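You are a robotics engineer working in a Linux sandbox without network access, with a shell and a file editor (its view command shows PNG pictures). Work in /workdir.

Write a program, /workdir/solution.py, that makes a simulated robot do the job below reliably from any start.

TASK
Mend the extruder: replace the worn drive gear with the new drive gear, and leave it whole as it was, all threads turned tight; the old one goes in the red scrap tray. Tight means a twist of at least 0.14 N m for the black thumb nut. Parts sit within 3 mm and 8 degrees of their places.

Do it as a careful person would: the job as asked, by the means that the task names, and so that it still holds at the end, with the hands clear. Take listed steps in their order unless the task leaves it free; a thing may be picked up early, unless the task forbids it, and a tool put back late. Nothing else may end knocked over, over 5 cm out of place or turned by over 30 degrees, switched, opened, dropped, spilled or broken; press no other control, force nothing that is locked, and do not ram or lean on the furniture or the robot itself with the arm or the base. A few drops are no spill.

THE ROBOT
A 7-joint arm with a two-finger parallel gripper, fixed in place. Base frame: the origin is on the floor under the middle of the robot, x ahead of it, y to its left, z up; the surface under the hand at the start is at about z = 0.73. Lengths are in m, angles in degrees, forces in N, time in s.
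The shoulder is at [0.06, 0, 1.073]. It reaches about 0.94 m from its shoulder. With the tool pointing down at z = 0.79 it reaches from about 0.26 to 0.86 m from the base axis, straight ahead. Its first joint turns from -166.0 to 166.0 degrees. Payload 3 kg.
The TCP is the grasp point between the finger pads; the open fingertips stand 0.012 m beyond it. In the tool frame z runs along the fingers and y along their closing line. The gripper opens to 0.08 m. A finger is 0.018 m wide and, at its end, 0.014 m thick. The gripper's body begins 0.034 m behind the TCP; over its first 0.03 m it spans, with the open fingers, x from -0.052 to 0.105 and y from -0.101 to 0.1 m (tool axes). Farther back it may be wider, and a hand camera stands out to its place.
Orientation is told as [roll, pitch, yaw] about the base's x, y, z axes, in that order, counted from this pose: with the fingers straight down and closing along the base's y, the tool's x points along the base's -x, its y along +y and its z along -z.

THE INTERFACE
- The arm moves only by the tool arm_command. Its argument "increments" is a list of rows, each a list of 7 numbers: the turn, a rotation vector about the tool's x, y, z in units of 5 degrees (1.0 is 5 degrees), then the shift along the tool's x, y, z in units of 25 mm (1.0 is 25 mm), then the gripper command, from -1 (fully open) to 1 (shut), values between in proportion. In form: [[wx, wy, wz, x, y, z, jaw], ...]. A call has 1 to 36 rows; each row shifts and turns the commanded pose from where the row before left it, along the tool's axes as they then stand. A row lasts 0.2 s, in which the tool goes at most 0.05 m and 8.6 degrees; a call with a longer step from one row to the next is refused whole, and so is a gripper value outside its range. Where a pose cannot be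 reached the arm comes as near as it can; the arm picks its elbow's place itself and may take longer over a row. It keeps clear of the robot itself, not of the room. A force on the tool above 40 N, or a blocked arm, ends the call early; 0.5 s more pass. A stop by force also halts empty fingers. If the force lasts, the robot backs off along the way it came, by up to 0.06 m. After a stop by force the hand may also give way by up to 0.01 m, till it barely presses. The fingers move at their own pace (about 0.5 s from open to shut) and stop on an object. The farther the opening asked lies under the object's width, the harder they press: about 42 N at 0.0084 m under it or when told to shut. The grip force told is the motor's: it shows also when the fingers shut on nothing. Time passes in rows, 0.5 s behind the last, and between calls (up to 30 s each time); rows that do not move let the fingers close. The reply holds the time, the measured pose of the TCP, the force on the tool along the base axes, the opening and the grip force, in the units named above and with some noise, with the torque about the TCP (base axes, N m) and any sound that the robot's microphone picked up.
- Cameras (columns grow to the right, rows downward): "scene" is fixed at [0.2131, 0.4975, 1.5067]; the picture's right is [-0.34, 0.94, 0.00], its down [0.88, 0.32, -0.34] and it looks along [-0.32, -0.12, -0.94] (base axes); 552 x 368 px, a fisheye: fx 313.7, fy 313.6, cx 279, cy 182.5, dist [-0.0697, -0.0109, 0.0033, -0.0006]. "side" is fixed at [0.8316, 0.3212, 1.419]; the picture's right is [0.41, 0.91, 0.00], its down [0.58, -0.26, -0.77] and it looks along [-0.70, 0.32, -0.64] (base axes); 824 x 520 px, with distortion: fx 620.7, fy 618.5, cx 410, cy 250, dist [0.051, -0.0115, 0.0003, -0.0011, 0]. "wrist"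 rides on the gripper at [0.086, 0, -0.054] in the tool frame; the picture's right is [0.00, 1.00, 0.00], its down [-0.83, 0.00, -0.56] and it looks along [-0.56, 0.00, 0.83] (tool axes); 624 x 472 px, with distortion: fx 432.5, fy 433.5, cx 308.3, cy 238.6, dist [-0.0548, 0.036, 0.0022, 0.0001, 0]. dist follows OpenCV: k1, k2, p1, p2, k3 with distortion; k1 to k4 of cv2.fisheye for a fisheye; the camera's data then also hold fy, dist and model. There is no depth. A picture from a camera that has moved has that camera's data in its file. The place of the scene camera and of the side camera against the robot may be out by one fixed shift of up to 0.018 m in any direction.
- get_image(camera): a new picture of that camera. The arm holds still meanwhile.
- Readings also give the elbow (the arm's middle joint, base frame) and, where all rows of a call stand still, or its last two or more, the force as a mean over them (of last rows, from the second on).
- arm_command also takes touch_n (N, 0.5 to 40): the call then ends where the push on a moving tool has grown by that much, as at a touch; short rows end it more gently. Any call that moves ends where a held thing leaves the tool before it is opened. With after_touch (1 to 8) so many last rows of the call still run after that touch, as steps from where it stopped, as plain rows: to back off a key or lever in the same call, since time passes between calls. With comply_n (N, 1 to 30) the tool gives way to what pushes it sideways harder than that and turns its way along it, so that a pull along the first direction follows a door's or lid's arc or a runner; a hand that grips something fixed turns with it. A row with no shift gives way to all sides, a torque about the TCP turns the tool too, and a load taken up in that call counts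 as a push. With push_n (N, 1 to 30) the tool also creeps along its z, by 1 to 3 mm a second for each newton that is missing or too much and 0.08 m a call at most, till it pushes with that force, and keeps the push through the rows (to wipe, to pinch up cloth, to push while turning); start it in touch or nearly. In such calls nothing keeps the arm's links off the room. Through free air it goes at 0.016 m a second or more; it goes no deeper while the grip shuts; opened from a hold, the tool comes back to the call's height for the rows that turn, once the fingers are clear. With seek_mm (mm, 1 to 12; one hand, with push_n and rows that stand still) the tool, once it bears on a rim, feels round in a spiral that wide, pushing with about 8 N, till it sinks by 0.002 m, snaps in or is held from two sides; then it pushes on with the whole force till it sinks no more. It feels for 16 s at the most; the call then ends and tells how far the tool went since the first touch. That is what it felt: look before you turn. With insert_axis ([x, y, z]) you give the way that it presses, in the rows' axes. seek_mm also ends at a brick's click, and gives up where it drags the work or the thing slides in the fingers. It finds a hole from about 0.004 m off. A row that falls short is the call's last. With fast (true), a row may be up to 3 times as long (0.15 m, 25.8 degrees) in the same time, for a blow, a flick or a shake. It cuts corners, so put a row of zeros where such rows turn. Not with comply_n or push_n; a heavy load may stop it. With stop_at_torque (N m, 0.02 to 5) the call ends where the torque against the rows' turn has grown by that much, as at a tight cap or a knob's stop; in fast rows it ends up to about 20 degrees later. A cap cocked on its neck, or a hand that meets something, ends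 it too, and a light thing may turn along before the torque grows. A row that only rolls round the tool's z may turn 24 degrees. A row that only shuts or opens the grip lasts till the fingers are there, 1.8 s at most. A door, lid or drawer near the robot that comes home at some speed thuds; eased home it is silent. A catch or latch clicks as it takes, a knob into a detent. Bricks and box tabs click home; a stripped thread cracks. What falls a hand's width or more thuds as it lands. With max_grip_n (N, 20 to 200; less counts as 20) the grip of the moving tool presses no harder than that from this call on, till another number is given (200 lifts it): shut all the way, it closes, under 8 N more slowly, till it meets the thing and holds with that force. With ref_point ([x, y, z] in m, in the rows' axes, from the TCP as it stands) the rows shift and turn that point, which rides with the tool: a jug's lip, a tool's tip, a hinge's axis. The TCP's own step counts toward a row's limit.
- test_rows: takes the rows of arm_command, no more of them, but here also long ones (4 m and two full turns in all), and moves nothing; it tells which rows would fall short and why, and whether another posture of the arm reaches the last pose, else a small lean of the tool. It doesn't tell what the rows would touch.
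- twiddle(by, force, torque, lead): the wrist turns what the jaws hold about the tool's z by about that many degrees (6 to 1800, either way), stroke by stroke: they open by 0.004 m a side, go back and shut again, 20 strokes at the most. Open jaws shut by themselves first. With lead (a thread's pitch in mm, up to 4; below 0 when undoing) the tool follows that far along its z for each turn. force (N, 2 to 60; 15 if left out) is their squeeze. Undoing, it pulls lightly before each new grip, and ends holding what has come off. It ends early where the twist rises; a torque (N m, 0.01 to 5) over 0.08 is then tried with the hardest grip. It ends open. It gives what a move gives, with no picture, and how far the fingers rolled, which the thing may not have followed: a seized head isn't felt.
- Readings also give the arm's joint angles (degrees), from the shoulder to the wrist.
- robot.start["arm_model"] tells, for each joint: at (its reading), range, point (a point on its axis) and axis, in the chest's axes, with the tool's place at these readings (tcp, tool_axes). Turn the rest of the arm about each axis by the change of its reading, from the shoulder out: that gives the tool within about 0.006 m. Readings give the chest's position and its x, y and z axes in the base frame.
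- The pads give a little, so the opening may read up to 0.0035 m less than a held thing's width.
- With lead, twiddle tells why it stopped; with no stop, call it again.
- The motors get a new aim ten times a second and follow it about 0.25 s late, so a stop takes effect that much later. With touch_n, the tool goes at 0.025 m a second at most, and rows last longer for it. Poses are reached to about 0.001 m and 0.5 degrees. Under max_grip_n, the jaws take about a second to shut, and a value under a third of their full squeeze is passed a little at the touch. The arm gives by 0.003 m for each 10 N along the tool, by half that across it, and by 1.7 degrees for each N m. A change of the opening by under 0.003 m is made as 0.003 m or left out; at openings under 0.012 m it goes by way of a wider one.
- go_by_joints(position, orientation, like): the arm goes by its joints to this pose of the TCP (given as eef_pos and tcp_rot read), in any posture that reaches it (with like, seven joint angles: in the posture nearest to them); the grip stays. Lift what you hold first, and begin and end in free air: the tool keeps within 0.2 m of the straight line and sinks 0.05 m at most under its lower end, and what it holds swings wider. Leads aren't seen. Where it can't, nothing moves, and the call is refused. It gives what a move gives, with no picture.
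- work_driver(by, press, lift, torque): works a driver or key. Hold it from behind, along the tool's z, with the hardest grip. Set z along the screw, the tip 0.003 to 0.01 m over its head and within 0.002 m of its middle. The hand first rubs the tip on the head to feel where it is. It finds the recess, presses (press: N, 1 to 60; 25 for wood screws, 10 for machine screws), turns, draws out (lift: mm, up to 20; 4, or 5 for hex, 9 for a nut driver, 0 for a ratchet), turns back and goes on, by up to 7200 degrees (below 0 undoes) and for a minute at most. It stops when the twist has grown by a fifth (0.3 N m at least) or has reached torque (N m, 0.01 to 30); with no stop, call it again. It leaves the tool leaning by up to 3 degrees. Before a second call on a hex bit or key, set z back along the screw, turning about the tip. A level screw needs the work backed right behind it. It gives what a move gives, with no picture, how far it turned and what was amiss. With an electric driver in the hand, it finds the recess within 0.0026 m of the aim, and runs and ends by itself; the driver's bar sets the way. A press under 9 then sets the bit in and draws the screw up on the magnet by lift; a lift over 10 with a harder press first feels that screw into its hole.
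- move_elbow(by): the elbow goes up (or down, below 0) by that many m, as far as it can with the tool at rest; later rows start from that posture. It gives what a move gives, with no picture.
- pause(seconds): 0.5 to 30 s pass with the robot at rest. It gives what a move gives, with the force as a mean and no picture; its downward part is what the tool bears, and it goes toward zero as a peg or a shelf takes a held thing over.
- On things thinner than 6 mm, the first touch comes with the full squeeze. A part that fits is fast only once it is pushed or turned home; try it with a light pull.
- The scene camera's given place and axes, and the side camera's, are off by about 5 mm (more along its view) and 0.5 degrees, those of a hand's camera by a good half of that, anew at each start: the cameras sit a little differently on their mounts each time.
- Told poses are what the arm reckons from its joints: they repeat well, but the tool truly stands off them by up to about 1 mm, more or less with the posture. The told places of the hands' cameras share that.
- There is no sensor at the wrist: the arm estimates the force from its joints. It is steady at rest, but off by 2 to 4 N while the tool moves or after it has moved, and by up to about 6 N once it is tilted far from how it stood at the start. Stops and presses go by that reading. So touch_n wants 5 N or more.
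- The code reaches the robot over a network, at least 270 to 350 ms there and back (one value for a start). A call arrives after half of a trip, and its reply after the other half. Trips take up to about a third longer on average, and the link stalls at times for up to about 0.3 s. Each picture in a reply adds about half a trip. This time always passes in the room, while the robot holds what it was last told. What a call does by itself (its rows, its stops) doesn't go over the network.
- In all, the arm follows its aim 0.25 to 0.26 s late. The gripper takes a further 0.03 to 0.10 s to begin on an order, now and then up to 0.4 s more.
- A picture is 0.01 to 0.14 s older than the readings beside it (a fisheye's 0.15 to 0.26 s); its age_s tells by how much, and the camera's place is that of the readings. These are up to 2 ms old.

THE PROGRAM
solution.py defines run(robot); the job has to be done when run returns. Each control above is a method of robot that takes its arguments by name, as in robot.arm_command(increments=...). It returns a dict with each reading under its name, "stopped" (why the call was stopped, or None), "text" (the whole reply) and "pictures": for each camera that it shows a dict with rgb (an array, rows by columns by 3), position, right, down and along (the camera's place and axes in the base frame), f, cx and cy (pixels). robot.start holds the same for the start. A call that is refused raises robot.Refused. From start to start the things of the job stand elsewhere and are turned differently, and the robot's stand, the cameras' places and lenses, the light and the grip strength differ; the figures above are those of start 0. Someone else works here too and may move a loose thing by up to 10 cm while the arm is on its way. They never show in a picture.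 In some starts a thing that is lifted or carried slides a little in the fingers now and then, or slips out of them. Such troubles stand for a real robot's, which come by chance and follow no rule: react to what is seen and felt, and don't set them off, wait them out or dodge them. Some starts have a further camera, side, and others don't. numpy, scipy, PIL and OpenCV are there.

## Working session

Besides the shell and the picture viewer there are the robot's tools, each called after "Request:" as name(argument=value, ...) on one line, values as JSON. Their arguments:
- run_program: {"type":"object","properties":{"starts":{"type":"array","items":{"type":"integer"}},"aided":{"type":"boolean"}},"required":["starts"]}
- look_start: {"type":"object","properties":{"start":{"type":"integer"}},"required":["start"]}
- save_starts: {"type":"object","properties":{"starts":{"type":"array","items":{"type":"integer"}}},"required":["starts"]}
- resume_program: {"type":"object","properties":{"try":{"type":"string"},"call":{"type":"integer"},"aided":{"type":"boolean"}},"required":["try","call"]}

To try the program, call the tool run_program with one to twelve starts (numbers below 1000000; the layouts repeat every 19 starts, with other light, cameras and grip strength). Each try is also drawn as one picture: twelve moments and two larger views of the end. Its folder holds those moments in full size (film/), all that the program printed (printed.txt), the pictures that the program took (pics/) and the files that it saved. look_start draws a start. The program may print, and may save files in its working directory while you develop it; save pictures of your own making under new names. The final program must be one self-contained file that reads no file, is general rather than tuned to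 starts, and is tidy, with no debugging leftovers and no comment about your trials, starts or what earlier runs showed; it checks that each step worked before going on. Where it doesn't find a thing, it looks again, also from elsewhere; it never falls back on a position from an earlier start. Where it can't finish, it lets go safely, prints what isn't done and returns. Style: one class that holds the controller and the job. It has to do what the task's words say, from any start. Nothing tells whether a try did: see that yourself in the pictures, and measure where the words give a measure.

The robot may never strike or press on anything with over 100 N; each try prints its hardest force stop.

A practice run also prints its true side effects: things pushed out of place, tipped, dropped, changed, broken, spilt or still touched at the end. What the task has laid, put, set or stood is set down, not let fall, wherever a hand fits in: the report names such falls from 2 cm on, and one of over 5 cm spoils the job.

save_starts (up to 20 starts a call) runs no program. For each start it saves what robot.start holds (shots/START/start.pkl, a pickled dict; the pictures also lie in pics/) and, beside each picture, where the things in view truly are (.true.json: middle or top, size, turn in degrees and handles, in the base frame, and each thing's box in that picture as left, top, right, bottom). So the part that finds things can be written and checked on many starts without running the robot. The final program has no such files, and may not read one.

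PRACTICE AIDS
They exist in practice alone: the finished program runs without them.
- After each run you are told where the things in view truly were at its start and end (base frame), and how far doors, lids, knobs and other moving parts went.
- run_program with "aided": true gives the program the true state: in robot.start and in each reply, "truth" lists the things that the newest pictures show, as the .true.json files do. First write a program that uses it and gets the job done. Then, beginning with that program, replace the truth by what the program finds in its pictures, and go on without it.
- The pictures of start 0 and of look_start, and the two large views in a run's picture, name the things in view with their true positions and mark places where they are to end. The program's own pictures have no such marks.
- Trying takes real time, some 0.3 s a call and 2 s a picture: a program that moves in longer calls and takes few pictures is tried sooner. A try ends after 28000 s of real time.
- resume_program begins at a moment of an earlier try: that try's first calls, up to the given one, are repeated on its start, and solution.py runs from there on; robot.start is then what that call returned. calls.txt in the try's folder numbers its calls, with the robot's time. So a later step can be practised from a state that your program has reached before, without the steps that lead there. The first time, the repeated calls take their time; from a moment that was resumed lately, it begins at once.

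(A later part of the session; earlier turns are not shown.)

View /workdir/dev/a.png

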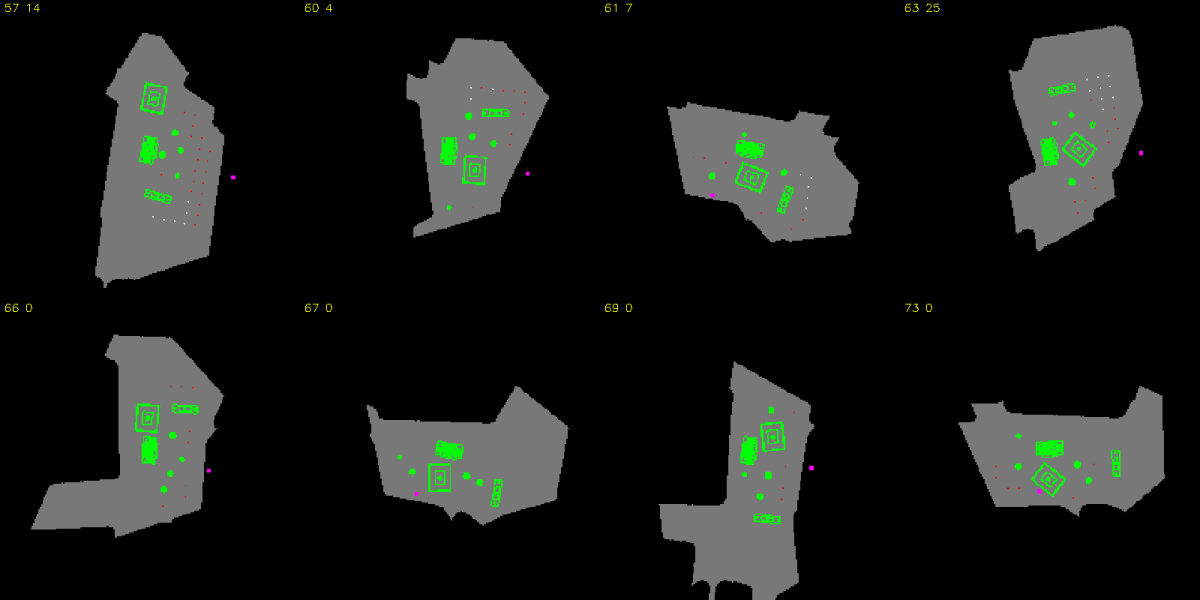

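```bash
cd /workdir && ls && wc -l src/*.py && cat dev/build.py && cat src/a_geometry.py src/b_things.py
```

```text
dev
pics
runs
shots
solution.py
src
start0
  117 src/a_geometry.py
   82 src/b_things.py
  230 src/c_vision.py
  906 src/d_job.py
 1335 total
import sys,glob
s=''.join(open(f).read() for f in sorted(glob.glob('/workdir/src/[a-d]_*.py')))
if len(sys.argv)>1 and sys.argv[1]!='final':
    t=open('/workdir/dev/devtail.py').read()
    t=t.replace('#HOOKS',''.join(open('/workdir/dev/'+h+'.py').read() for h in sys.argv[2:]))
    s+=t
compile(s,'solution.py','exec'); open('/workdir/solution.py','w').write(s); print(len(s.split('\n')),'lines')
"""Replaces the extruder's worn drive gear, guided by the wrist camera and by touch.

Things are modelled as sets of convex solids and found by fitting their edges to pictures.
Shapes are written in mm; all else is in m and degrees. The extruder's own frame has x along
the cover, y towards the idler and z up from the bench.
"""
from functools import partial
from types import SimpleNamespace

import cv2
import numpy as np
from scipy import ndimage
from scipy.spatial.transform import Rotation

UP = np.array([0., 0., 1.])
DOWN = np.diag([-1., 1., -1.])


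# ---------------------------------------------------------------- geometry

def turn(yaw, pitch=0.):
    return Rotation.from_euler('yz', [pitch, yaw], degrees=True).as_matrix()


def wrap(angle):
    return (angle + 180.) % 360. - 180.


def heading(vector):
    return np.degrees(np.arctan2(vector[1], vector[0]))


def distance(a, b):
    return np.linalg.norm(np.subtract(a, b), axis=-1)


def prism(corners, low, high):
    """A convex solid on anticlockwise corners; one without height is a line on a face."""
    corners, low, high = np.array(corners, float) / 1000, low / 1000, high / 1000
    sides = np.roll(corners, -1, 0) - corners
    lengths = np.linalg.norm(sides, axis=1)
    along = sides / lengths[:, None]
    normals = np.c_[along[:, 1], -along[:, 0], 0 * lengths]
    return SimpleNamespace(
        corners=corners, along=along, marks=np.r_[0, np.cumsum(lengths)], low=low, high=high,
        normals=np.vstack([normals, UP, -UP]), limits=np.r_[(normals[:, :2] * corners).sum(1), high, -low],
        sharp=(along * np.roll(along, 1, 0)).sum(1) < 0.6)


def block(x0, x1, y0, y1, low, high, radius=0):
    hubs = [(x1 - radius, y1 - radius), (x0 + radius, y1 - radius), (x0 + radius, y0 + radius), (x1 - radius, y0 + radius)]
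    arc = np.arange(0, 91, 30) if radius else np.zeros(1)
    return prism([(x + radius * np.cos(a), y + radius * np.sin(a))
                  for i, (x, y) in enumerate(hubs) for a in np.radians(90 * i + arc)], low, high)


def disc(radius, low, high, x=0, y=0):
    a = np.linspace(0, 2 * np.pi, 32 if radius > 4 else 16, endpoint=False)
    return prism(np.c_[x + radius * np.cos(a), y + radius * np.sin(a)], low, high)


def rim(solid, spacing):
    """Points spread round a solid, and the side that each lies on."""
    count = max(8, int(solid.marks[-1] / spacing))
    at = (np.arange(count) + 0.5) * solid.marks[-1] / count
    side = np.searchsorted(solid.marks, at) - 1
    return solid.corners[side] + solid.along[side] * (at - solid.marks[side])[:, None], side


def outline(shape, eye, spacing):
    """Points and directions of the edges that face an eye, all in the shape's frame."""
    points, ways = [], []
    for solid in shape:
        facing = solid.normals @ eye > solid.limits
        walls, height = facing[:-2], solid.high - solid.low
        ring, side = rim(solid, spacing)
        for z, face in ((solid.high, facing[-2] or not height), (solid.low, facing[-1]))[:2 if height else 1]:
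            seen = walls[side] | face
            points.append(np.c_[ring, np.full(len(ring), z)][seen])
            ways.append(np.c_[solid.along[side], np.zeros(len(ring))][seen])
        count = round(height / spacing)
        levels = solid.low + (np.arange(count) + 0.5) * height / max(count, 1)
        posts = solid.corners[(walls != np.roll(walls, 1)) | (walls & solid.sharp)]
        points.append(np.c_[np.repeat(posts, count, 0), np.tile(levels, len(posts))])
        ways.append(np.tile(UP, (count * len(posts), 1)))
    return np.vstack(points), np.vstack(ways)


def free_share(points, ends, body, margin):
    """How much of the way from each point to its end lies before a body; 1 where it misses."""
    start = (points - body.t) @ body.R
    way = (ends - body.t) @ body.R - start
    share = np.ones(len(start))
    for solid in body.shape:
        if solid.high > solid.low:
            rate = way @ solid.normals.T
            cut = (solid.limits + margin - start @ solid.normals.T) / np.where(np.abs(rate) < 1e-9, 1e-9, rate)
            enter = np.where(rate <= -1e-9, cut, 0).max(1, initial=0)
            leave = np.where(rate > -1e-9, cut, 1).min(1, initial=1)
            share = np.where(enter < leave, np.minimum(share, enter), share)
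    return share


def surface(body, spacing=0.004):
    """A cloud of points on a body."""
    points = []
    for solid in body.shape:
        ring, middle = rim(solid, spacing)[0], solid.corners.mean(0)
        for z in np.linspace(solid.low, solid.high, 2 + int((solid.high - solid.low) / 0.01)):
            for size in (1, 0.5) if z in (solid.low, solid.high) else (1,):
                points.append(np.c_[middle + (ring - middle) * size, np.full(len(ring), z)])
    return np.vstack(points) @ body.R.T + body.t


def posed(body, R, t):
    return SimpleNamespace(**{**vars(body), 'R': R, 't': np.array(t, float)})


# ---------------------------------------------------------------- the things

STUD_X = 38.6
STUD_TOP = 0.087
FRAME = [
    block(-27.5, 27.5, -27.5, 27.5, 0, 20), block(-43, 43, -7.3, 7.3, 0, 2), block(-20.7, 20.7, -21, 21, 20, 42, 4),
    block(-47, 47, -20.3, 28, 42.3, 47.5), block(-47.2, -29.7, -12, 14, 47, 66.8), block(29.7, 47.2, -12, 14, 47, 66.8),
    block(-30, 23.5, 23, 28, 47, 56), disc(6.5, 47, 55.5, y=15.6),
    disc(2.5, 67, 86.5, -STUD_X), disc(2.5, 67, 86.5, STUD_X), disc(2.3, 47, 86.6)]
FITTINGS = [block(47, 59, 1, 11, 47, 58), block(-59, -47, 1, 11, 47, 58)]
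TRAY = [block(-50, 50, 37, 40, 0, 24), block(-50, 50, -40, -37, 0, 24), block(47, 50, -37, 37, 0, 24),
        block(-50, -47, -37, 37, 0, 24), block(-47, 47, -37, 37, 0, 4)]
KNOB = [disc(11.3, 0, 10.1), disc(10.8, 10.1, 15.9), disc(2.8, 0, 0)]
NUT = [disc(4.8, 0, 4), disc(9.6, 4, 13.5), disc(2.6, 13.5, 13.5), disc(2.6, 0, 0)]
GEAR = [disc(6.8, 0, 2.3), disc(6.4, 2.3, 8.5), disc(6.8, 8.5, 18.7), disc(2.7, 18.7, 18.7), disc(2.7, 0, 0)]
COVER = [block(-47.7, 47.7, -13, 13, 0, 9, 5)] + [disc(3, z, z, x) for x in (-STUD_X, 0, STUD_X) for z in (0, 9)]

# width: between the jaws; least: under this they have lost it; waist: the height at which they take it;
# tilts: those at which it can rest; across: the hand's yaw against the extruder's when it is put on;
# sure: the least score of a sighting.
KINDS = {
    'knob': dict(shape=KNOB, width=0.023, least=0.012, waist=0.008, tilts=(0, 90, 180), round=True, across=180, sure=0.37),
    'nut': dict(shape=NUT, width=0.019, least=0.0105, waist=0.0095, tilts=(0, 40, 90, 180), round=True, across=90, sure=0.45),
    'cover': dict(shape=COVER, width=0.0255, least=0.021, waist=0.0045, tilts=(0,), round=False, across=180, sure=0.45),
    'gear': dict(shape=GEAR, width=0.013, least=0.009, waist=0.0135, tilts=(0, 90, 180), round=True, across=90, sure=0.45),
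    'tray': dict(shape=TRAY, waist=0.012, tilts=(0,), round=False, sure=0.4),
}
COLOURS = {
    'yellow': lambda c: c.yellow > 0.35 and c.yellow_beside < 0.25,
    'black': lambda c: c.dark < 0.4 and c.yellow < 0.15,
    'white': lambda c: c.grey > 0.7 and c.bright > 1.1,
    'brass': lambda c: c.yellow > 0.12 and c.bright > 0.85,
    'dull': lambda c: c.dark < 0.7,
    'red': lambda c: c.red > 0.5,
}


def make_thing(name, kind, colour, state, seat=(0, 0)):
    """A thing is 'on' its stud or shaft, 'loose', 'held' or 'lost'; R and t are its pose."""
    thing = SimpleNamespace(name=name, kind=kind, colour=colour, state=state, R=np.eye(3), t=np.zeros(3),
                            seat=np.array([seat[0], 0, seat[1]]) / 1000, **KINDS[kind])
    thing.cloud = surface(thing)
    return thing


def waist(thing):
    return thing.t + thing.waist * thing.R[:, 2]


def underside(thing):
    return thing.t[2] + (thing.cloud @ thing.R[2]).min()


def overlaps(thing, others):
    points = thing.cloud @ thing.R.T + thing.t
    return any((free_share(points, points + 1e-4 * UP, body, -0.002) < 1).mean() > 0.1 for body in others)


def tilt(thing, yaw):
    """How far a thing's axis leans along this heading."""
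    axis = thing.R[:, 2]
    return np.degrees(np.arctan2(axis @ turn(yaw)[:, 0], axis[2]))


def bearing(R):
    """The yaw of axes that are pitched but not rolled."""
    return heading(R[:, 1]) - 90


def rested(thing, R, place):
    """The thing as it would rest, turned by R, with its waist over a place on a surface."""
    return posed(thing, R, place - np.r_[thing.waist * R[:2, 2], (thing.cloud @ R[2]).min()])


def resting_turns(thing):
    """All turns in which a thing may rest; of those that look alike, the nearest to its last one."""
    last = bearing(thing.R)
    if not thing.round:
        return [turn(last + yaw) for yaw in range(-90, 90, 5)]
    return [turn(last + yaw, lean) for lean in thing.tilts for yaw in (range(0, 360, 15) if lean % 180 else (0,))]
```

```bash
cd /workdir && cat src/c_vision.py
```

```text
# ---------------------------------------------------------------- vision

SECTORS = 12
CLEAR_ROWS = 340


def make_view(picture, fix):
    """A picture without distortion, with its edges sorted by direction."""
    K = np.array([[picture['f'], 0, picture['cx']], [0, picture.get('fy', picture['f']), picture['cy']], [0, 0, 1]])
    rgb = cv2.undistort(np.ascontiguousarray(picture['rgb']), K, np.array(picture.get('dist', np.zeros(5)), float))
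    soft = cv2.GaussianBlur(rgb.astype(np.float32), (0, 0), 0.9)[:CLEAR_ROWS]
    tone = np.log(soft + 30)
    gx, gy = (cv2.Sobel(tone, cv2.CV_32F, dx, 1 - dx, scale=1 / 8) for dx in (1, 0))
    tensor = np.dstack([(gx * gx).mean(2), (gx * gy).mean(2), (gy * gy).mean(2)])
    angles = np.arange(SECTORS, dtype=np.float32) * np.float32(np.pi / SECTORS)
    sectors = [cv2.GaussianBlur(clarity(strength(tensor, np.cos(a), np.sin(a))), (0, 0), 0.8) for a in angles]
    view = SimpleNamespace(
        rgb=rgb, soft=soft, tensor=tensor, sectors=sectors, focus=np.diag(K)[:2], middle=K[:2, 2],
        axes=np.array([picture['right'], picture['down'], picture['along']], float).T,
        position=np.array(picture['position'], float))
    remount(view, fix)
    return view


def remount(view, fix):
    """Corrects a view for the camera's shift and turn on its mount."""
    view.R = view.axes @ Rotation.from_rotvec(fix[3:]).as_matrix()
    view.eye = view.position + view.axes @ fix[:3]


def strength(tensor, nx, ny):
    """The contrast across the normal (nx, ny), less some of that along the edge."""
    across = tensor[..., 0] * nx * nx + 2 * tensor[..., 1] * nx * ny + tensor[..., 2] * ny * ny
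    return np.sqrt(np.maximum(across, 0)) - 0.7 * np.sqrt(np.maximum(tensor[..., 0] + tensor[..., 2] - across, 0))


def clarity(contrast):
    contrast = np.maximum(contrast - 0.005, 0)
    return contrast / (contrast + 0.015)


def project(view, points):
    q = (points - view.eye) @ view.R
    return q[..., :2] / np.maximum(q[..., 2:], 0.01) * view.focus + view.middle


def unproject(view, pixels, z):
    ray = np.insert((pixels - view.middle) / view.focus, 2, 1, axis=-1) @ view.R.T
    return view.eye + ray * (z - view.eye[2]) / np.minimum(ray[..., 2:], -0.05)


def framed(view, pixels):
    return ((pixels > 4) & (pixels < np.array(view.soft.shape[1::-1]) - 5)).all(-1)


def unhidden(view, points, bodies, margin=0.0005):
    seen = np.ones(len(points), bool)
    for body in bodies:
        seen &= free_share(points, view.eye, body, margin) == 1
    return seen


def edges(view, bodies, others=(), step=4):
    """The visible edges of bodies: points, pixels, normals, and the share that is in sight."""
    points, ways = [], []
    for body in bodies:
        p, w = outline(body.shape, (view.eye - body.t) @ body.R, step * distance(view.eye, body.t) / view.focus[0])
        points.append(p @ body.R.T + body.t)
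        ways.append(w @ body.R.T)
    points, ways = np.vstack(points), np.vstack(ways)
    front = unhidden(view, points, bodies, -0.0002)
    points, ways = points[front], ways[front]
    pixels = project(view, points)
    run = project(view, points + 0.001 * ways) - pixels
    normals = run[:, ::-1] * [1, -1] / np.maximum(distance(run, 0), 1e-9)[:, None]
    seen = framed(view, pixels) & unhidden(view, points, others)
    return SimpleNamespace(points=points[seen], pixels=pixels[seen], normals=normals[seen], share=seen.mean())


def match(view, found, reach):
    """The best shift of these edges within reach (px), and how well they then lie on the picture's."""
    total = np.zeros((2 * reach + 1, 2 * reach + 1), np.float32)
    sectors = np.round(heading(found.normals.T) * SECTORS / 180).astype(int) % SECTORS
    for (u, v), sector in zip(np.round(found.pixels).astype(int) - reach, sectors):
        patch = view.sectors[sector][max(v, 0):v + 2 * reach + 1, max(u, 0):u + 2 * reach + 1]
        total[max(-v, 0):, max(-u, 0):][:patch.shape[0], :patch.shape[1]] += patch
    v, u = np.unravel_index(total.argmax(), total.shape)
    return np.array([u, v], float) - reach, total[v, u] / max(len(sectors), 12)


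def nearest_edges(view, pixels, normals, reach):
    """How far along each normal the likeliest edge lies, and how clear it is."""
    steps = np.arange(-reach - 0.5, reach + 0.6, 0.5)
    probes = (pixels[:, None] + normals[:, None] * steps[:, None]).astype(np.float32)
    tensor = cv2.remap(view.tensor, probes, None, cv2.INTER_LINEAR, borderMode=cv2.BORDER_REPLICATE)
    profile = strength(tensor, normals[:, :1], normals[:, 1:])
    before, at, after = profile[:, :-2], profile[:, 1:-1], profile[:, 2:]
    worth = ((at >= before) & (at > after)) * at / (np.abs(at) + 0.03) * np.exp(-0.5 * (steps[1:-1] / reach) ** 2)
    best = np.arange(len(pixels)), worth.argmax(1)
    before, at, after = before[best], at[best], after[best]
    offset = steps[1 + best[1]] + 0.25 * np.clip((before - after) / np.minimum(before - 2 * at + after, -1e-9), -1, 1)
    return offset, clarity(at) * (worth[best] > 0)


def refine(views, bodies, others, freedom, reach=0, fix=None):
    """Moves bodies as one till their edges lie on those in the views, and tells how well they do.

    freedom holds the spread of the shift and of the turn (m, rad; base axes), reach the first
    error in px. Given a fix, the camera's seat on its mount is fitted too, in place.
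    """
    spread = np.r_[freedom, (0.004, 0.004, 0.004, 0.006, 0.006, 0.006) if fix is not None else np.zeros(6)]
    gone = np.zeros(12)
    if fix is not None:
        gone[6:] = fix / spread[6:]
    score = 0.
    for band in (3, 3, 2, 2):
        pivot, rows, offsets, weights = bodies[0].t, [], [], []
        for view in views:
            found = edges(view, bodies, others)
            if len(found.points) < 8:
                continue
            shift = match(view, found, reach)[0] if reach else np.zeros(2)
            offset, weight = nearest_edges(view, found.pixels + shift, found.normals, band)
            q = (found.points - view.eye) @ view.R
            slope = found.normals * view.focus / q[:, 2:]
            slope = np.c_[slope, -(slope * q[:, :2]).sum(1) / q[:, 2]]
            pull = slope @ view.R.T
            rows.append(np.c_[pull, np.cross(found.points - pivot, pull), -slope, -np.cross(q, slope)] * spread)
            offsets.append(offset + found.normals @ shift)
            weights.append(weight)
        if not rows:
            return 0.
        rows, offsets, weights = np.vstack(rows), np.hstack(offsets), np.hstack(weights)
        step = np.zeros(12)
        for width in (1000 if reach else 4, 3, 2, 1.5, 1.2):
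            trust = 0.1 * weights / (1 + ((offsets - rows @ step) / width) ** 2) ** 2
            step = np.linalg.solve(rows.T @ (rows * trust[:, None]) + np.eye(12), rows.T @ (offsets * trust) - gone)
        score = np.mean(weights * np.exp(-0.5 * ((offsets - rows @ step) / 1.2) ** 2))
        gone, step, reach = gone + step, step * spread, reach // 5
        swing = Rotation.from_rotvec(step[3:6]).as_matrix()
        for body in bodies:
            body.R, body.t = swing @ body.R, pivot + step[:3] + swing @ (body.t - pivot)
        if fix is not None:
            fix += step[6:]
            for view in views:
                remount(view, fix)
    return score


def hues(rgb):
    r, g, b = np.moveaxis(rgb, -1, 0)
    return dict(yellow=(g > 0.6 * r) & (r > 0.85 * g) & (b + 6 < 0.66 * g),
                red=(r > 1.35 * g + 10) & (r > 1.35 * b + 10) & (g < 1.25 * b + 14),
                grey=np.ptp(rgb, axis=-1) < 0.36 * rgb.max(-1) + 8)


def busy(view, contrast=0.022):
    return np.sqrt(view.tensor[..., 0] + view.tensor[..., 2]) > contrast


def bare(view):
    """The pixels of the largest plain grey patch."""
    labels, _ = ndimage.label(ndimage.binary_opening(hues(view.soft)['grey'] & ~busy(view), iterations=2))
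    return labels == 1 + np.bincount(labels.ravel(), minlength=2)[1:].argmax()


def silhouette(view, bodies, grow=0):
    mask = np.zeros(view.soft.shape[:2], np.uint8)
    for body in bodies:
        for solid in body.shape:
            corners = np.vstack([np.insert(solid.corners, 2, z, axis=1) for z in (solid.low, solid.high)])
            pixels = np.round(project(view, corners @ body.R.T + body.t)).astype(np.int32)
            cv2.fillConvexPoly(mask, cv2.convexHull(pixels), 1)
    return cv2.morphologyEx(mask, cv2.MORPH_DILATE if grow > 0 else cv2.MORPH_ERODE, np.ones((3, 3)), iterations=abs(grow)) > 0


def colours(view, thing, others):
    """The share of each hue on a thing, and how bright its dark and light parts are against the ground."""
    inner = silhouette(view, [thing], -1)
    pixels = np.argwhere(inner)[::1 + inner.sum() // 400]
    points = unproject(view, pixels[:, ::-1], underside(thing) + 0.008)
    inside = view.soft[tuple(pixels[unhidden(view, points, others)].T)]
    around = view.soft[silhouette(view, [thing], 10) & ~silhouette(view, [thing], 4)]
    if len(inside) < 20 or len(around) < 20:
        return None
    dark, bright = np.percentile(inside.max(1), [15, 85]) / (np.median(around.max(1)) + 1)
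    return SimpleNamespace(dark=dark, bright=bright, yellow_beside=hues(around)['yellow'].mean(),
                           **{hue: mask.mean() for hue, mask in hues(inside).items()})


def fit(view, thing, others, freedom, reach):
    """Fits a thing to a view and tells how well it matches in outline, if it does so in colour."""
    score = refine([view], [thing], others, freedom, reach)
    seen = colours(view, thing, others)
    return score if seen and COLOURS[thing.colour](seen) and edges(view, [thing], others).share > 0.4 else 0.


def identify(view, thing, others, place, reach):
    """The likeliest of all ways in which a thing may rest near a place: its score and the posed thing."""
    guesses = []
    for R in resting_turns(thing):
        guess = rested(thing, R, place)
        found = edges(view, [guess], others)
        if found.share > 0.4:
            shift, score = match(view, found, reach)
            middle = waist(guess)
            guess.t += unproject(view, project(view, middle) + shift, middle[2]) - middle
            guesses.append((score, guess))
    best, tried = (0., thing), []
    for _, guess in sorted(guesses, key=lambda pair: -pair[0]):
        kind = round(guess.R[2, 2], 2)
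        if tried.count(kind) < 3:
            tried.append(kind)
            score = fit(view, guess, others, sliding(guess), 3) - 0.15 * (1 - edges(view, [guess], others).share)
            if score > best[0] and not overlaps(guess, others):
                best = score, guess
    return best


def sliding(thing):
    """The freedom of a thing on a level surface."""
    return 0.02, 0.02, 0, 0, 0, 0 if thing.round and abs(thing.R[2, 2]) > 0.99 else 0.2


def blobs(mask, least):
    """The middle, the half size and the area (px) of each patch of a mask."""
    stats = cv2.connectedComponentsWithStats(mask.astype(np.uint8))[2][1:]
    return [(s[:2] + s[2:4] / 2, s[2:4].max() / 2, s[4]) for s in stats if s[4] >= least]
```

```bash
cd /workdir && sed -n 1,460p src/d_job.py
```

```text
# ---------------------------------------------------------------- the robot

SHOULDER = np.array([0.06, 0., 1.073])
BENCH = 0.73
TIP = np.array([0.0095, 0., 0.012])
KNOB_TOUCH = 0.1075
PITCHES = (0, 10, -10, 20, -20, -25, 30, 40, 48)
HOVER = 0.05
CELL, CELLS = 0.005, 221
SURE = 0.45
LEAD = 0.0008
THREAD = 0.0048
STROKE = 240
TIGHT = 0.2


def tool_axes(yaw, pitch=0.):
    """With no pitch the fingers point down; more pitch raises the camera's side."""
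    return turn(yaw, pitch) @ DOWN


def azimuth(point):
    return heading(point - SHOULDER)


def roll_near(yaw, point):
    """The same yaw, counted so that it lies nearest the middle of the last joint's range."""
    middle = azimuth(point) + 45
    return middle + wrap(yaw - middle)


def pose(point, yaw, pitch=0., **more):
    return SimpleNamespace(p=np.array(point, float), yaw=roll_near(yaw, point), pitch=pitch, R=tool_axes(yaw, pitch), **more)


def orbit(around, radius, z, pitch=0.):
    """A pose that faces outward at an azimuth and a distance from the shoulder."""
    return pose([*(SHOULDER + radius * turn(around)[:, 0])[:2], z], around, pitch)


def backed_off(place, by=HOVER):
    return pose(place.p - by * place.R[:, 2], place.yaw, place.pitch)


def wrist(place):
    flange = place.p - 0.207 * place.R[:, 2]
    out = np.cross(place.R[:, 2], np.cross(flange - SHOULDER, place.R[:, 2]))
    return flange - 0.088 * out / np.linalg.norm(out)


def reachable(place):
    return (distance(wrist(place), SHOULDER) < 0.712 and wrist(place)[2] > BENCH + 0.09
            and distance(place.p[:2], 0) > 0.33 and abs(place.yaw - azimuth(place.p) - 45) < 140)


def hand_boxes(opening):
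    """The fingers, the gripper and its camera as x, y and z ranges in the tool frame."""
    half = opening / 2
    return [[-0.0105, 0.0105, -half - 0.016, half + 0.016, -0.008, 0.012],
            [-0.0105, 0.0105, -half - 0.027, half + 0.027, -0.034, -0.008],
            [-0.024, 0.024, -0.103, 0.103, -0.045, -0.034], [-0.032, 0.032, -0.103, 0.103, -0.3, -0.045],
            [-0.053, -0.02, -0.035, 0.035, -0.3, -0.044], [0.02, 0.062, -0.016, 0.016, -0.3, -0.076],
            [0.062, 0.077, -0.016, 0.016, -0.3, -0.069], [0.077, 0.113, -0.016, 0.016, -0.3, -0.048]]


def clearance(points, place, boxes):
    """The room between the hand at a pose and the nearest of the points, up to 0.05 m."""
    boxes = np.array(boxes)
    local = (points - place.p) @ place.R
    local = local[(np.abs(local[:, :2]) < 0.165).all(1) & (local[:, 2] < 0.08)]
    gaps = np.maximum(boxes[None, :, 0::2] - local[:, None], local[:, None] - boxes[None, :, 1::2])
    room = distance(np.maximum(gaps, 0), 0) + np.minimum(gaps.max(2), 0)
    return min(room.min(initial=0.05), distance(points, wrist(place)).min(initial=1) - 0.075)


def roomiest(places, points, boxes, enough):
    """The first pose within reach that has enough room, or else the one with the most."""
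    best = None
    for place in filter(reachable, places):
        place.room = clearance(points, place, boxes)
        if place.room >= enough:
            return place
        if best is None or place.room > best.room + 0.0005:
            best = place
    return best


def tip_depth(pitch):
    return TIP[2] * np.cos(np.radians(pitch)) + TIP[0] * abs(np.sin(np.radians(pitch)))


def grip_pose(thing, yaw, pitch=0.):
    """The pose that has a thing's waist between the pads and the fingertips just off its support."""
    towards = tool_axes(yaw, pitch) @ (TIP * [-np.clip(pitch / 35, -0.7, 0.7), 0, 1])
    rise = max(0.004, underside(thing) + 0.0015 + tip_depth(pitch) - waist(thing)[2])
    return pose(waist(thing) + towards * rise / towards[2], yaw, pitch)


def setting_pitch(thing, held_tilt):
    """The pitch that sets a held thing down as nearly upright as can be, and the tilt that it is left with."""
    for rest in sorted({sign * lean for lean in thing.tilts for sign in (1, -1)}, key=abs):
        pitch = np.clip(wrap(rest - held_tilt), min(PITCHES), max(PITCHES))
        if abs(wrap(held_tilt + pitch - rest)) < 20:
            return pitch, rest
    return 0., held_tilt


class ExtruderRepair:
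    """Moves the arm, keeps track of the things on the bench and does the job."""

    def __init__(self, robot):
        self.robot = robot
        self.reading = robot.start
        self.aim = self.p, self.R
        self.opening = 0.08
        self.camera = (np.array(robot.start['pictures']['wrist']['position']) - self.p) @ self.R
        self.fix = np.zeros(6)
        self.frame = SimpleNamespace(shape=FRAME, R=np.eye(3), t=np.zeros(3))
        self.bare = np.zeros((CELLS, CELLS), bool)
        self.bench = ~self.bare
        self.cells = None
        self.knob = make_thing('feed knob', 'knob', 'yellow', 'on', (0, 78))
        self.nuts = [make_thing(name + ' thumb nut', 'nut', 'black', 'on', (x, 76))
                     for name, x in (('first', -STUD_X), ('second', STUD_X))]
        self.cover = make_thing('cover', 'cover', 'white', 'on', (0, 67))
        self.worn = make_thing('worn gear', 'gear', 'dull', 'on', (0, 47))
        self.new = make_thing('new gear', 'gear', 'brass', 'lost', (0, 47))
        self.tray = make_thing('scrap tray', 'tray', 'red', 'lost')
        self.things = [self.tray, self.knob, *self.nuts, self.cover, self.worn, self.new]
        self.held = None

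    # ------------------------------------------------------------ readings and motion

    @property
    def p(self):
        return np.array(self.reading['eef_pos'], float)

    @property
    def R(self):
        return Rotation.from_euler('xyz', self.reading['tcp_rot'], degrees=True).as_matrix() @ DOWN

    @property
    def width(self):
        return self.reading['gripper_width']

    @property
    def here(self):
        """The tool's pose, with its yaw counted along the last joint's travel."""
        place = pose(self.p, bearing(self.R), np.degrees(np.arcsin(self.R[2, 0])))
        rough = azimuth(self.p) - self.reading['joint angles'][6]
        place.yaw = rough + wrap(place.yaw - rough)
        return place

    def send(self, steps, **options):
        """Runs steps (a turn in degrees and a shift in m, tool axes); tells whether all were done."""
        p, R = self.aim
        for first in range(0, len(steps), 36):
            part = np.array(steps[first:first + 36], float)
            for step in part:
                p, R = p + R @ step[3:], R @ Rotation.from_rotvec(step[:3], degrees=True).as_matrix()
            rows = np.c_[part[:, :3] / 5, part[:, 3:] / 0.025, np.full(len(part), 1 - self.opening / 0.04)]
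            self.reading = self.robot.arm_command(increments=rows.tolist(), **options)
            if self.reading['stopped'] or distance(self.p, p) > 0.006 or Rotation.from_matrix(R.T @ self.R).magnitude() > 0.05:
                self.aim = self.p, self.R
                return False
        self.aim = p, R
        return True

    def move(self, goal, step=0.04, **options):
        """Goes straight to a pose; tells whether it got there."""
        start, (p, R) = self.here, self.aim
        count = int(max(distance(goal.p, p) / step, np.hypot(goal.yaw - start.yaw, goal.pitch - start.pitch) / 7)) + 1
        steps = []
        for share in np.arange(1, count + 1) / count:
            axes = tool_axes(start.yaw + share * (goal.yaw - start.yaw), start.pitch + share * (goal.pitch - start.pitch))
            steps.append([*Rotation.from_matrix(R.T @ axes).as_rotvec(degrees=True), *(goal.p - p) @ R / count])
            R = axes
        if not self.send(steps, **options):
            return False
        # The joints stick a little, so the truth lies between what was asked and what is read.
        self.aim = (goal.p + self.p) / 2, Rotation.from_matrix([R, self.R]).mean().as_matrix()
        return True

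    def shift(self, by, step=0.025, **options):
        goal = self.here
        goal.p = self.aim[0] + by
        return self.move(goal, step, **options)

    def rise_to(self, z, step=0.025):
        return self.shift(UP * (z - self.aim[0][2]), step)

    def settle(self, goal):
        for _ in range(3):
            if not self.move(goal, 0.012):
                return False
            if distance(self.p, goal.p) < 0.0005:
                break
        return True

    def touch_down(self, z):
        """Goes down till something bears or the tool is at z, and tells the height reached."""
        for _ in range(3):
            before = self.p[2]
            self.shift(UP * (z - self.aim[0][2]), 0.002, touch_n=6)
            if self.p[2] < z + 0.004 or before - self.p[2] < 0.001:
                break
        return self.p[2]

    def jaws(self, opening, **options):
        self.opening = opening
        self.send([np.zeros(6)], **options)

    def roll(self, angle, **options):
        return self.send([[0, 0, angle / 10, 0, 0, 0]] * 10, **options)

    def travel(self, goal):
        """Goes up, across at the lowest clear height, and down; tells whether it got there."""
        start, points, boxes = self.here, self.obstacles(), self.boxes()
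        for z in np.arange(max(start.p[2], goal.p[2]), max(start.p[2], goal.p[2], BENCH + 0.26) + 0.001, 0.015):
            way = (pose([*(start.p + s * (goal.p - start.p))[:2], z], start.yaw + s * (goal.yaw - start.yaw),
                        start.pitch + s * (goal.pitch - start.pitch)) for s in np.linspace(0, 1, 25))
            if all(clearance(points, place, boxes) > 0.004 for place in way):
                break
        if z > start.p[2] + 0.002 and not self.rise_to(z):
            return False
        if not self.move(pose([*goal.p[:2], z], goal.yaw, goal.pitch)):
            return False
        return z < goal.p[2] + 0.002 or self.move(goal, 0.025)

    def sweep_to(self, goal):
        """Goes to a pose along an arc round the robot; tells whether it got there."""
        start, end = ([azimuth(at.p), distance(at.p[:2], SHOULDER[:2]), at.p[2], at.yaw, at.pitch] for at in (self.here, goal))
        way = np.linspace(start, end, int(abs(end[0] - start[0]) / 35) + 2)[1:]
        return all(self.move(pose(orbit(*stop[:3]).p, *stop[3:])) for stop in way)

    def swing_to(self, goal):
        """Sweeps to a pose; an arm that is caught behind the robot's mast is lifted over its top."""
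        if not self.sweep_to(goal) and azimuth(self.p) > max(azimuth(goal.p), 100):
            for stop in (orbit(170, 0.45, 1.15), orbit(178, 0.33, 1.8, -75), orbit(75, 0.33, 1.8, -75), orbit(75, 0.45, 1.1), goal):
                if not self.sweep_to(stop):
                    raise RuntimeError('the arm is caught behind the mast')

    # ------------------------------------------------------------ what stands where

    def at(self, x, y, z):
        return self.frame.t + self.frame.R @ [x, y, z]

    def yaw(self, against_extruder):
        return bearing(self.frame.R) + against_extruder

    def seated(self, part, above=0.):
        return posed(part, self.frame.R, self.at(*part.seat) + UP * above)

    def assemble(self):
        """Puts the parts that are on the extruder where its pose has them; gives all its bodies."""
        parts = [part for part in self.things if part.state == 'on']
        for part in parts:
            part.R, part.t = self.frame.R, self.at(*part.seat)
        return [self.frame] + parts

    def others(self, thing=None):
        """All bodies but one whose places are known."""
        if self.held:
            self.held.R, self.held.t = self.R @ self.held.grip.R, self.p + self.R @ self.held.grip.t
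        return [self.frame] + [other for other in self.things if other is not thing and other.state != 'lost']

    def obstacles(self, but=None):
        bodies = [self.frame, SimpleNamespace(shape=FITTINGS, R=self.frame.R, t=self.frame.t)]
        clouds = [thing.cloud @ thing.R.T + thing.t for thing in self.things
                  if thing is not but and thing.state in ('on', 'loose')]
        return np.vstack([self.surroundings(), *map(surface, bodies), *clouds])

    def boxes(self):
        """The hand and what it holds, allowing for that having slid down."""
        if not self.held:
            return hand_boxes(self.opening)
        load = self.held.cloud @ self.held.grip.R.T + self.held.grip.t
        return hand_boxes(self.width) + [np.c_[load.min(0), load.max(0) + 0.005 * UP].ravel()]

    def support(self, point, bodies):
        """The place on the bench or on one of the bodies that lies under a point."""
        top, bottom = (np.array([[*point[:2], self.frame.t[2] + z]]) for z in (0.1, 0))
        return (top + (bottom - top) * min(free_share(top, bottom, body, 0)[0] for body in bodies))[0]

    def in_tray(self, point):
        return self.tray.state != 'lost' and (np.abs((point - self.tray.t) @ self.tray.R) < (0.048, 0.038, 0.024)).all()

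    def floor(self, point):
        """The place on the bench or in the tray that lies under a point."""
        place = np.array([*point[:2], self.frame.t[2]])
        return place + UP * TRAY[-1].high * self.in_tray(place)

    def chart(self, view):
        """Adds the bare bench in a view to the map."""
        pixels = project(view, self.cells)
        inside = framed(view, pixels) & ((self.cells - view.eye) @ view.R[:, 2] > 0.05)
        seen = np.zeros_like(self.bare)
        seen[inside] = bare(view)[tuple(np.round(pixels[inside]).astype(int).T[::-1])]
        if self.bare.any() and (seen & self.bare).sum() < 0.1 * seen.sum():
            return
        self.bare |= seen
        covered = self.bare.copy()
        for body in self.others():
            index = np.round((surface(body) - self.cells[0, 0])[:, :2] / CELL).astype(np.int32).clip(0, CELLS - 1)
            covered |= cv2.fillConvexPoly(np.zeros(covered.shape, np.uint8), cv2.convexHull(index[:, ::-1].copy()), 1) > 0
        brush = cv2.getStructuringElement(cv2.MORPH_ELLIPSE, (9, 9))
        self.bench = ndimage.binary_fill_holes(cv2.morphologyEx(covered.astype(np.uint8), cv2.MORPH_CLOSE, brush))

    def surroundings(self):
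        """Points on what lies beyond the bare bench: it rises steeply, except between the work and the robot."""
        cells, beyond = self.cells[::2, ::2], ndimage.distance_transform_edt(~self.bench)[::2, ::2] * CELL
        most = np.where((cells - self.frame.t) @ self.frame.R[:, 1] > -0.06, 0.27, 0.035)
        return (cells + UP * np.minimum(0.01 + 1.45 * beyond, most)[..., None])[(beyond > 0) & (beyond < 0.19)]

    def on_bench(self, points):
        index = np.round((points - self.cells[0, 0])[..., :2] / CELL).astype(int).clip(0, CELLS - 1)
        return self.bench[index[..., 0], index[..., 1]]

    # ------------------------------------------------------------ looking

    def picture(self):
        return make_view(self.robot.get_image(camera='wrist')['pictures']['wrist'], self.fix)

    def look(self, closely=None):
        """Takes a picture and brings the places of the loose things up to date."""
        view = self.picture()
        for thing in self.things:
            if thing.state == 'loose':
                self.track(view, thing, thing is closely)
        for thing in self.things:
            if thing.state == 'lost':
                self.discover(view, thing)
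        return view

    def track(self, view, thing, closely):
        """Refits a thing that is in sight, if looking closely in all ways that it may lie, or finds it gone."""
        others = self.others(thing)
        if edges(view, [thing], others).share < (0.5 if closely else 0.8):
            return
        found = posed(thing, thing.R, thing.t)
        score = fit(view, found, others, sliding(thing), 8)
        if closely:
            rival = identify(view, thing, others, np.r_[waist(thing)[:2], underside(thing)], 30)
            if rival[0] > score + 0.02:
                score, found = rival
        if score > thing.sure - 0.07:
            thing.R, thing.t = found.R, found.t
        else:
            thing.state = 'lost'

    def strange(self, view):
        """The pixels on the bench that show something and that no known thing accounts for."""
        known = [posed(body, body.R, body.t) for body in self.others()]
        for body in known:
            body.shape = TRAY[:-1] if body.shape is TRAY else body.shape + FITTINGS * (body.shape is FRAME)
        pixels = np.stack(np.meshgrid(*map(np.arange, view.soft.shape[1::-1])), -1)
        unexplained = ~silhouette(view, known, 4) & self.on_bench(unproject(view, pixels, self.frame.t[2]))
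        marked = cv2.morphologyEx(busy(view).astype(np.uint8), cv2.MORPH_CLOSE, np.ones((7, 7))) > 0
        # Shadows have soft edges, things have sharp ones.
        marked &= ndimage.binary_dilation(busy(view, 0.07) & unexplained, iterations=8) & unexplained
        return ndimage.binary_opening(ndimage.binary_fill_holes(marked), iterations=2)

    def discover(self, view, thing):
        """Looks for a lost thing all over the bench in a view."""
        others = self.others(thing)
        marks = hues(view.soft)['red'] & ~silhouette(view, others, 3) if thing is self.tray else self.strange(view)
        best = thing.sure, None
        for pixel, size, area in blobs(marks, 60):
            place = self.floor(unproject(view, pixel, self.frame.t[2] + 0.01))
            scale = view.focus[0] / distance(place, view.eye)
            if area > 0.3 * np.ptp(thing.cloud, axis=0)[:2].prod() * scale ** 2:
                score, found = identify(view, thing, others, place, int(min(size + 8, 90)))
                if score > best[0]:
                    best = score, found
        if best[1] is not None:
            found = rested(thing, best[1].R, self.floor(waist(best[1])))
            thing.R, thing.t, thing.state = found.R, found.t, 'loose'

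    def discover_on_extruder(self, yaw, part):
        """Looks for a lost part lying on top of the extruder."""
        self.view_from(self.at(0, 0, 0.14), self.yaw(yaw))
        view, others = self.picture(), self.others(part)
        beds = [body for body in others if body is self.frame or body is self.cover and body.state == 'on']
        best = part.sure + 0.08, None
        for x in np.arange(-0.039, 0.04, 0.013):
            for y in (-0.014, 0, 0.018):
                place = self.support(self.at(x, y, 0), beds)
                score, found = identify(view, part, others, place, int(0.008 * view.focus[0] / distance(place, view.eye)))
                if score > best[0] and abs(self.support(waist(found), beds)[2] - place[2]) < 0.012:
                    best = score, found
        if best[1] is not None:
            part.R, part.t, part.state = best[1].R, best[1].t, 'loose'

    def check_stud(self, part):
        """Looks at a part's stud or shaft: how high above its seat the part is on it, or None."""
        self.view_from(self.at(part.seat[0], 0, 0.14), self.yaw(90))
        view, others = self.picture(), self.others(part)
        heights = np.arange(0, STUD_TOP - part.seat[2] + 0.001, 0.001)
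        found = self.seated(part, max(heights, key=lambda z: match(view, edges(view, [self.seated(part, z)], others), 2)[1]))
        lean = 0 if part.round else 0.02
        if fit(view, found, others, (0.0003, 0.0003, 0.003, lean, lean, lean), 2) < part.sure:
            part.state = 'lost'
            return None
        part.R, part.t, part.state = found.R, found.t, 'on'
        return found.t[2] - self.at(*part.seat)[2]

    def view_from(self, point, yaw):
        """Brings the empty or laden hand as near to an upright pose as reach and room allow."""
        inward = turn(azimuth(point) + 180)[:, 0]
        places = [pose(point + inward * back, yaw + swing) for back in np.arange(0, 0.3, 0.03) for swing in (0, 20, -20, 45, -45)]
        place = roomiest(places, self.obstacles(), self.boxes(), 0.01)
        if place and place.room > 0:
            self.travel(place)

    def sight(self, thing, place):
        """How much of a thing the camera would see from a pose."""
        view = SimpleNamespace(eye=place.p + place.R @ self.camera)
        return unhidden(view, thing.cloud[::5] @ thing.R.T + thing.t, self.others(thing)).mean()

    def inspect(self, thing):
        """Looks at a thing from where nothing hides it; it counts as lost unless it is seen there."""
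        places = [pose([*waist(thing)[:2], self.frame.t[2] + z], self.yaw(90 + swing))
                  for z in (0.08, 0.13, 0.18) for swing in sorted(range(-180, 180, 20), key=abs)]
        sights = [self.sight(thing, place) for place in places]
        place = roomiest([p for p, seen in zip(places, sights) if seen > 0.85 * max(sights)], self.obstacles(), self.boxes(), 0.01)
        if place and place.room > 0:
            self.travel(place)
        if edges(self.look(closely=thing), [thing], self.others(thing)).share < 0.5:
            thing.state = 'lost'

    def tour(self):
        """Points and yaws from which to see all round the extruder, the nearest first."""
        return [(self.at(x, y, z), self.yaw(yaw)) for x, y, z, yaw in (
            (0, -0.04, 0.21, 90), (0, 0, 0.19, 0), (0, 0, 0.19, 180), (0, -0.17, 0.25, 90), (0, 0, 0.15, 245),
            (0.18, -0.06, 0.24, 90), (-0.18, -0.06, 0.24, 90), (0.15, -0.22, 0.25, 90), (-0.15, -0.22, 0.25, 90),
            (0.12, 0.03, 0.2, 30), (-0.12, 0.03, 0.2, 150), (0.3, -0.1, 0.25, 90), (-0.3, -0.1, 0.25, 90))]

    def glance(self, point, yaw, thing):
        self.view_from(point, yaw)
        view = self.look()
        self.chart(view)
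        if thing.state == 'lost':
            self.discover(view, thing)

    def search(self, thing):
        """Looks for a lost thing where it last was, on its stud, round about and on the extruder."""
        last = waist(thing)
        stops = [(np.r_[last[:2], self.frame.t[2] + 0.18], azimuth(last))] * bool(thing.t.any()) + self.tour()
        looks = [partial(self.glance, point, yaw) for point, yaw in stops]
        if thing is not self.tray and thing.t.any():
            near = distance(last[:2], self.frame.t[:2]) < 0.07
            looks[6:6] = [partial(self.discover_on_extruder, yaw) for yaw in (90, 160, 20)]
            if not any(other.state == 'on' and other.kind == thing.kind and (other.seat == thing.seat).all() for other in self.things):
                looks.insert(0 if near else 4, self.check_stud)
        for look in looks:
            look(thing)
            if thing.state == 'loose':
                self.inspect(thing)
            if thing.state != 'lost':
```

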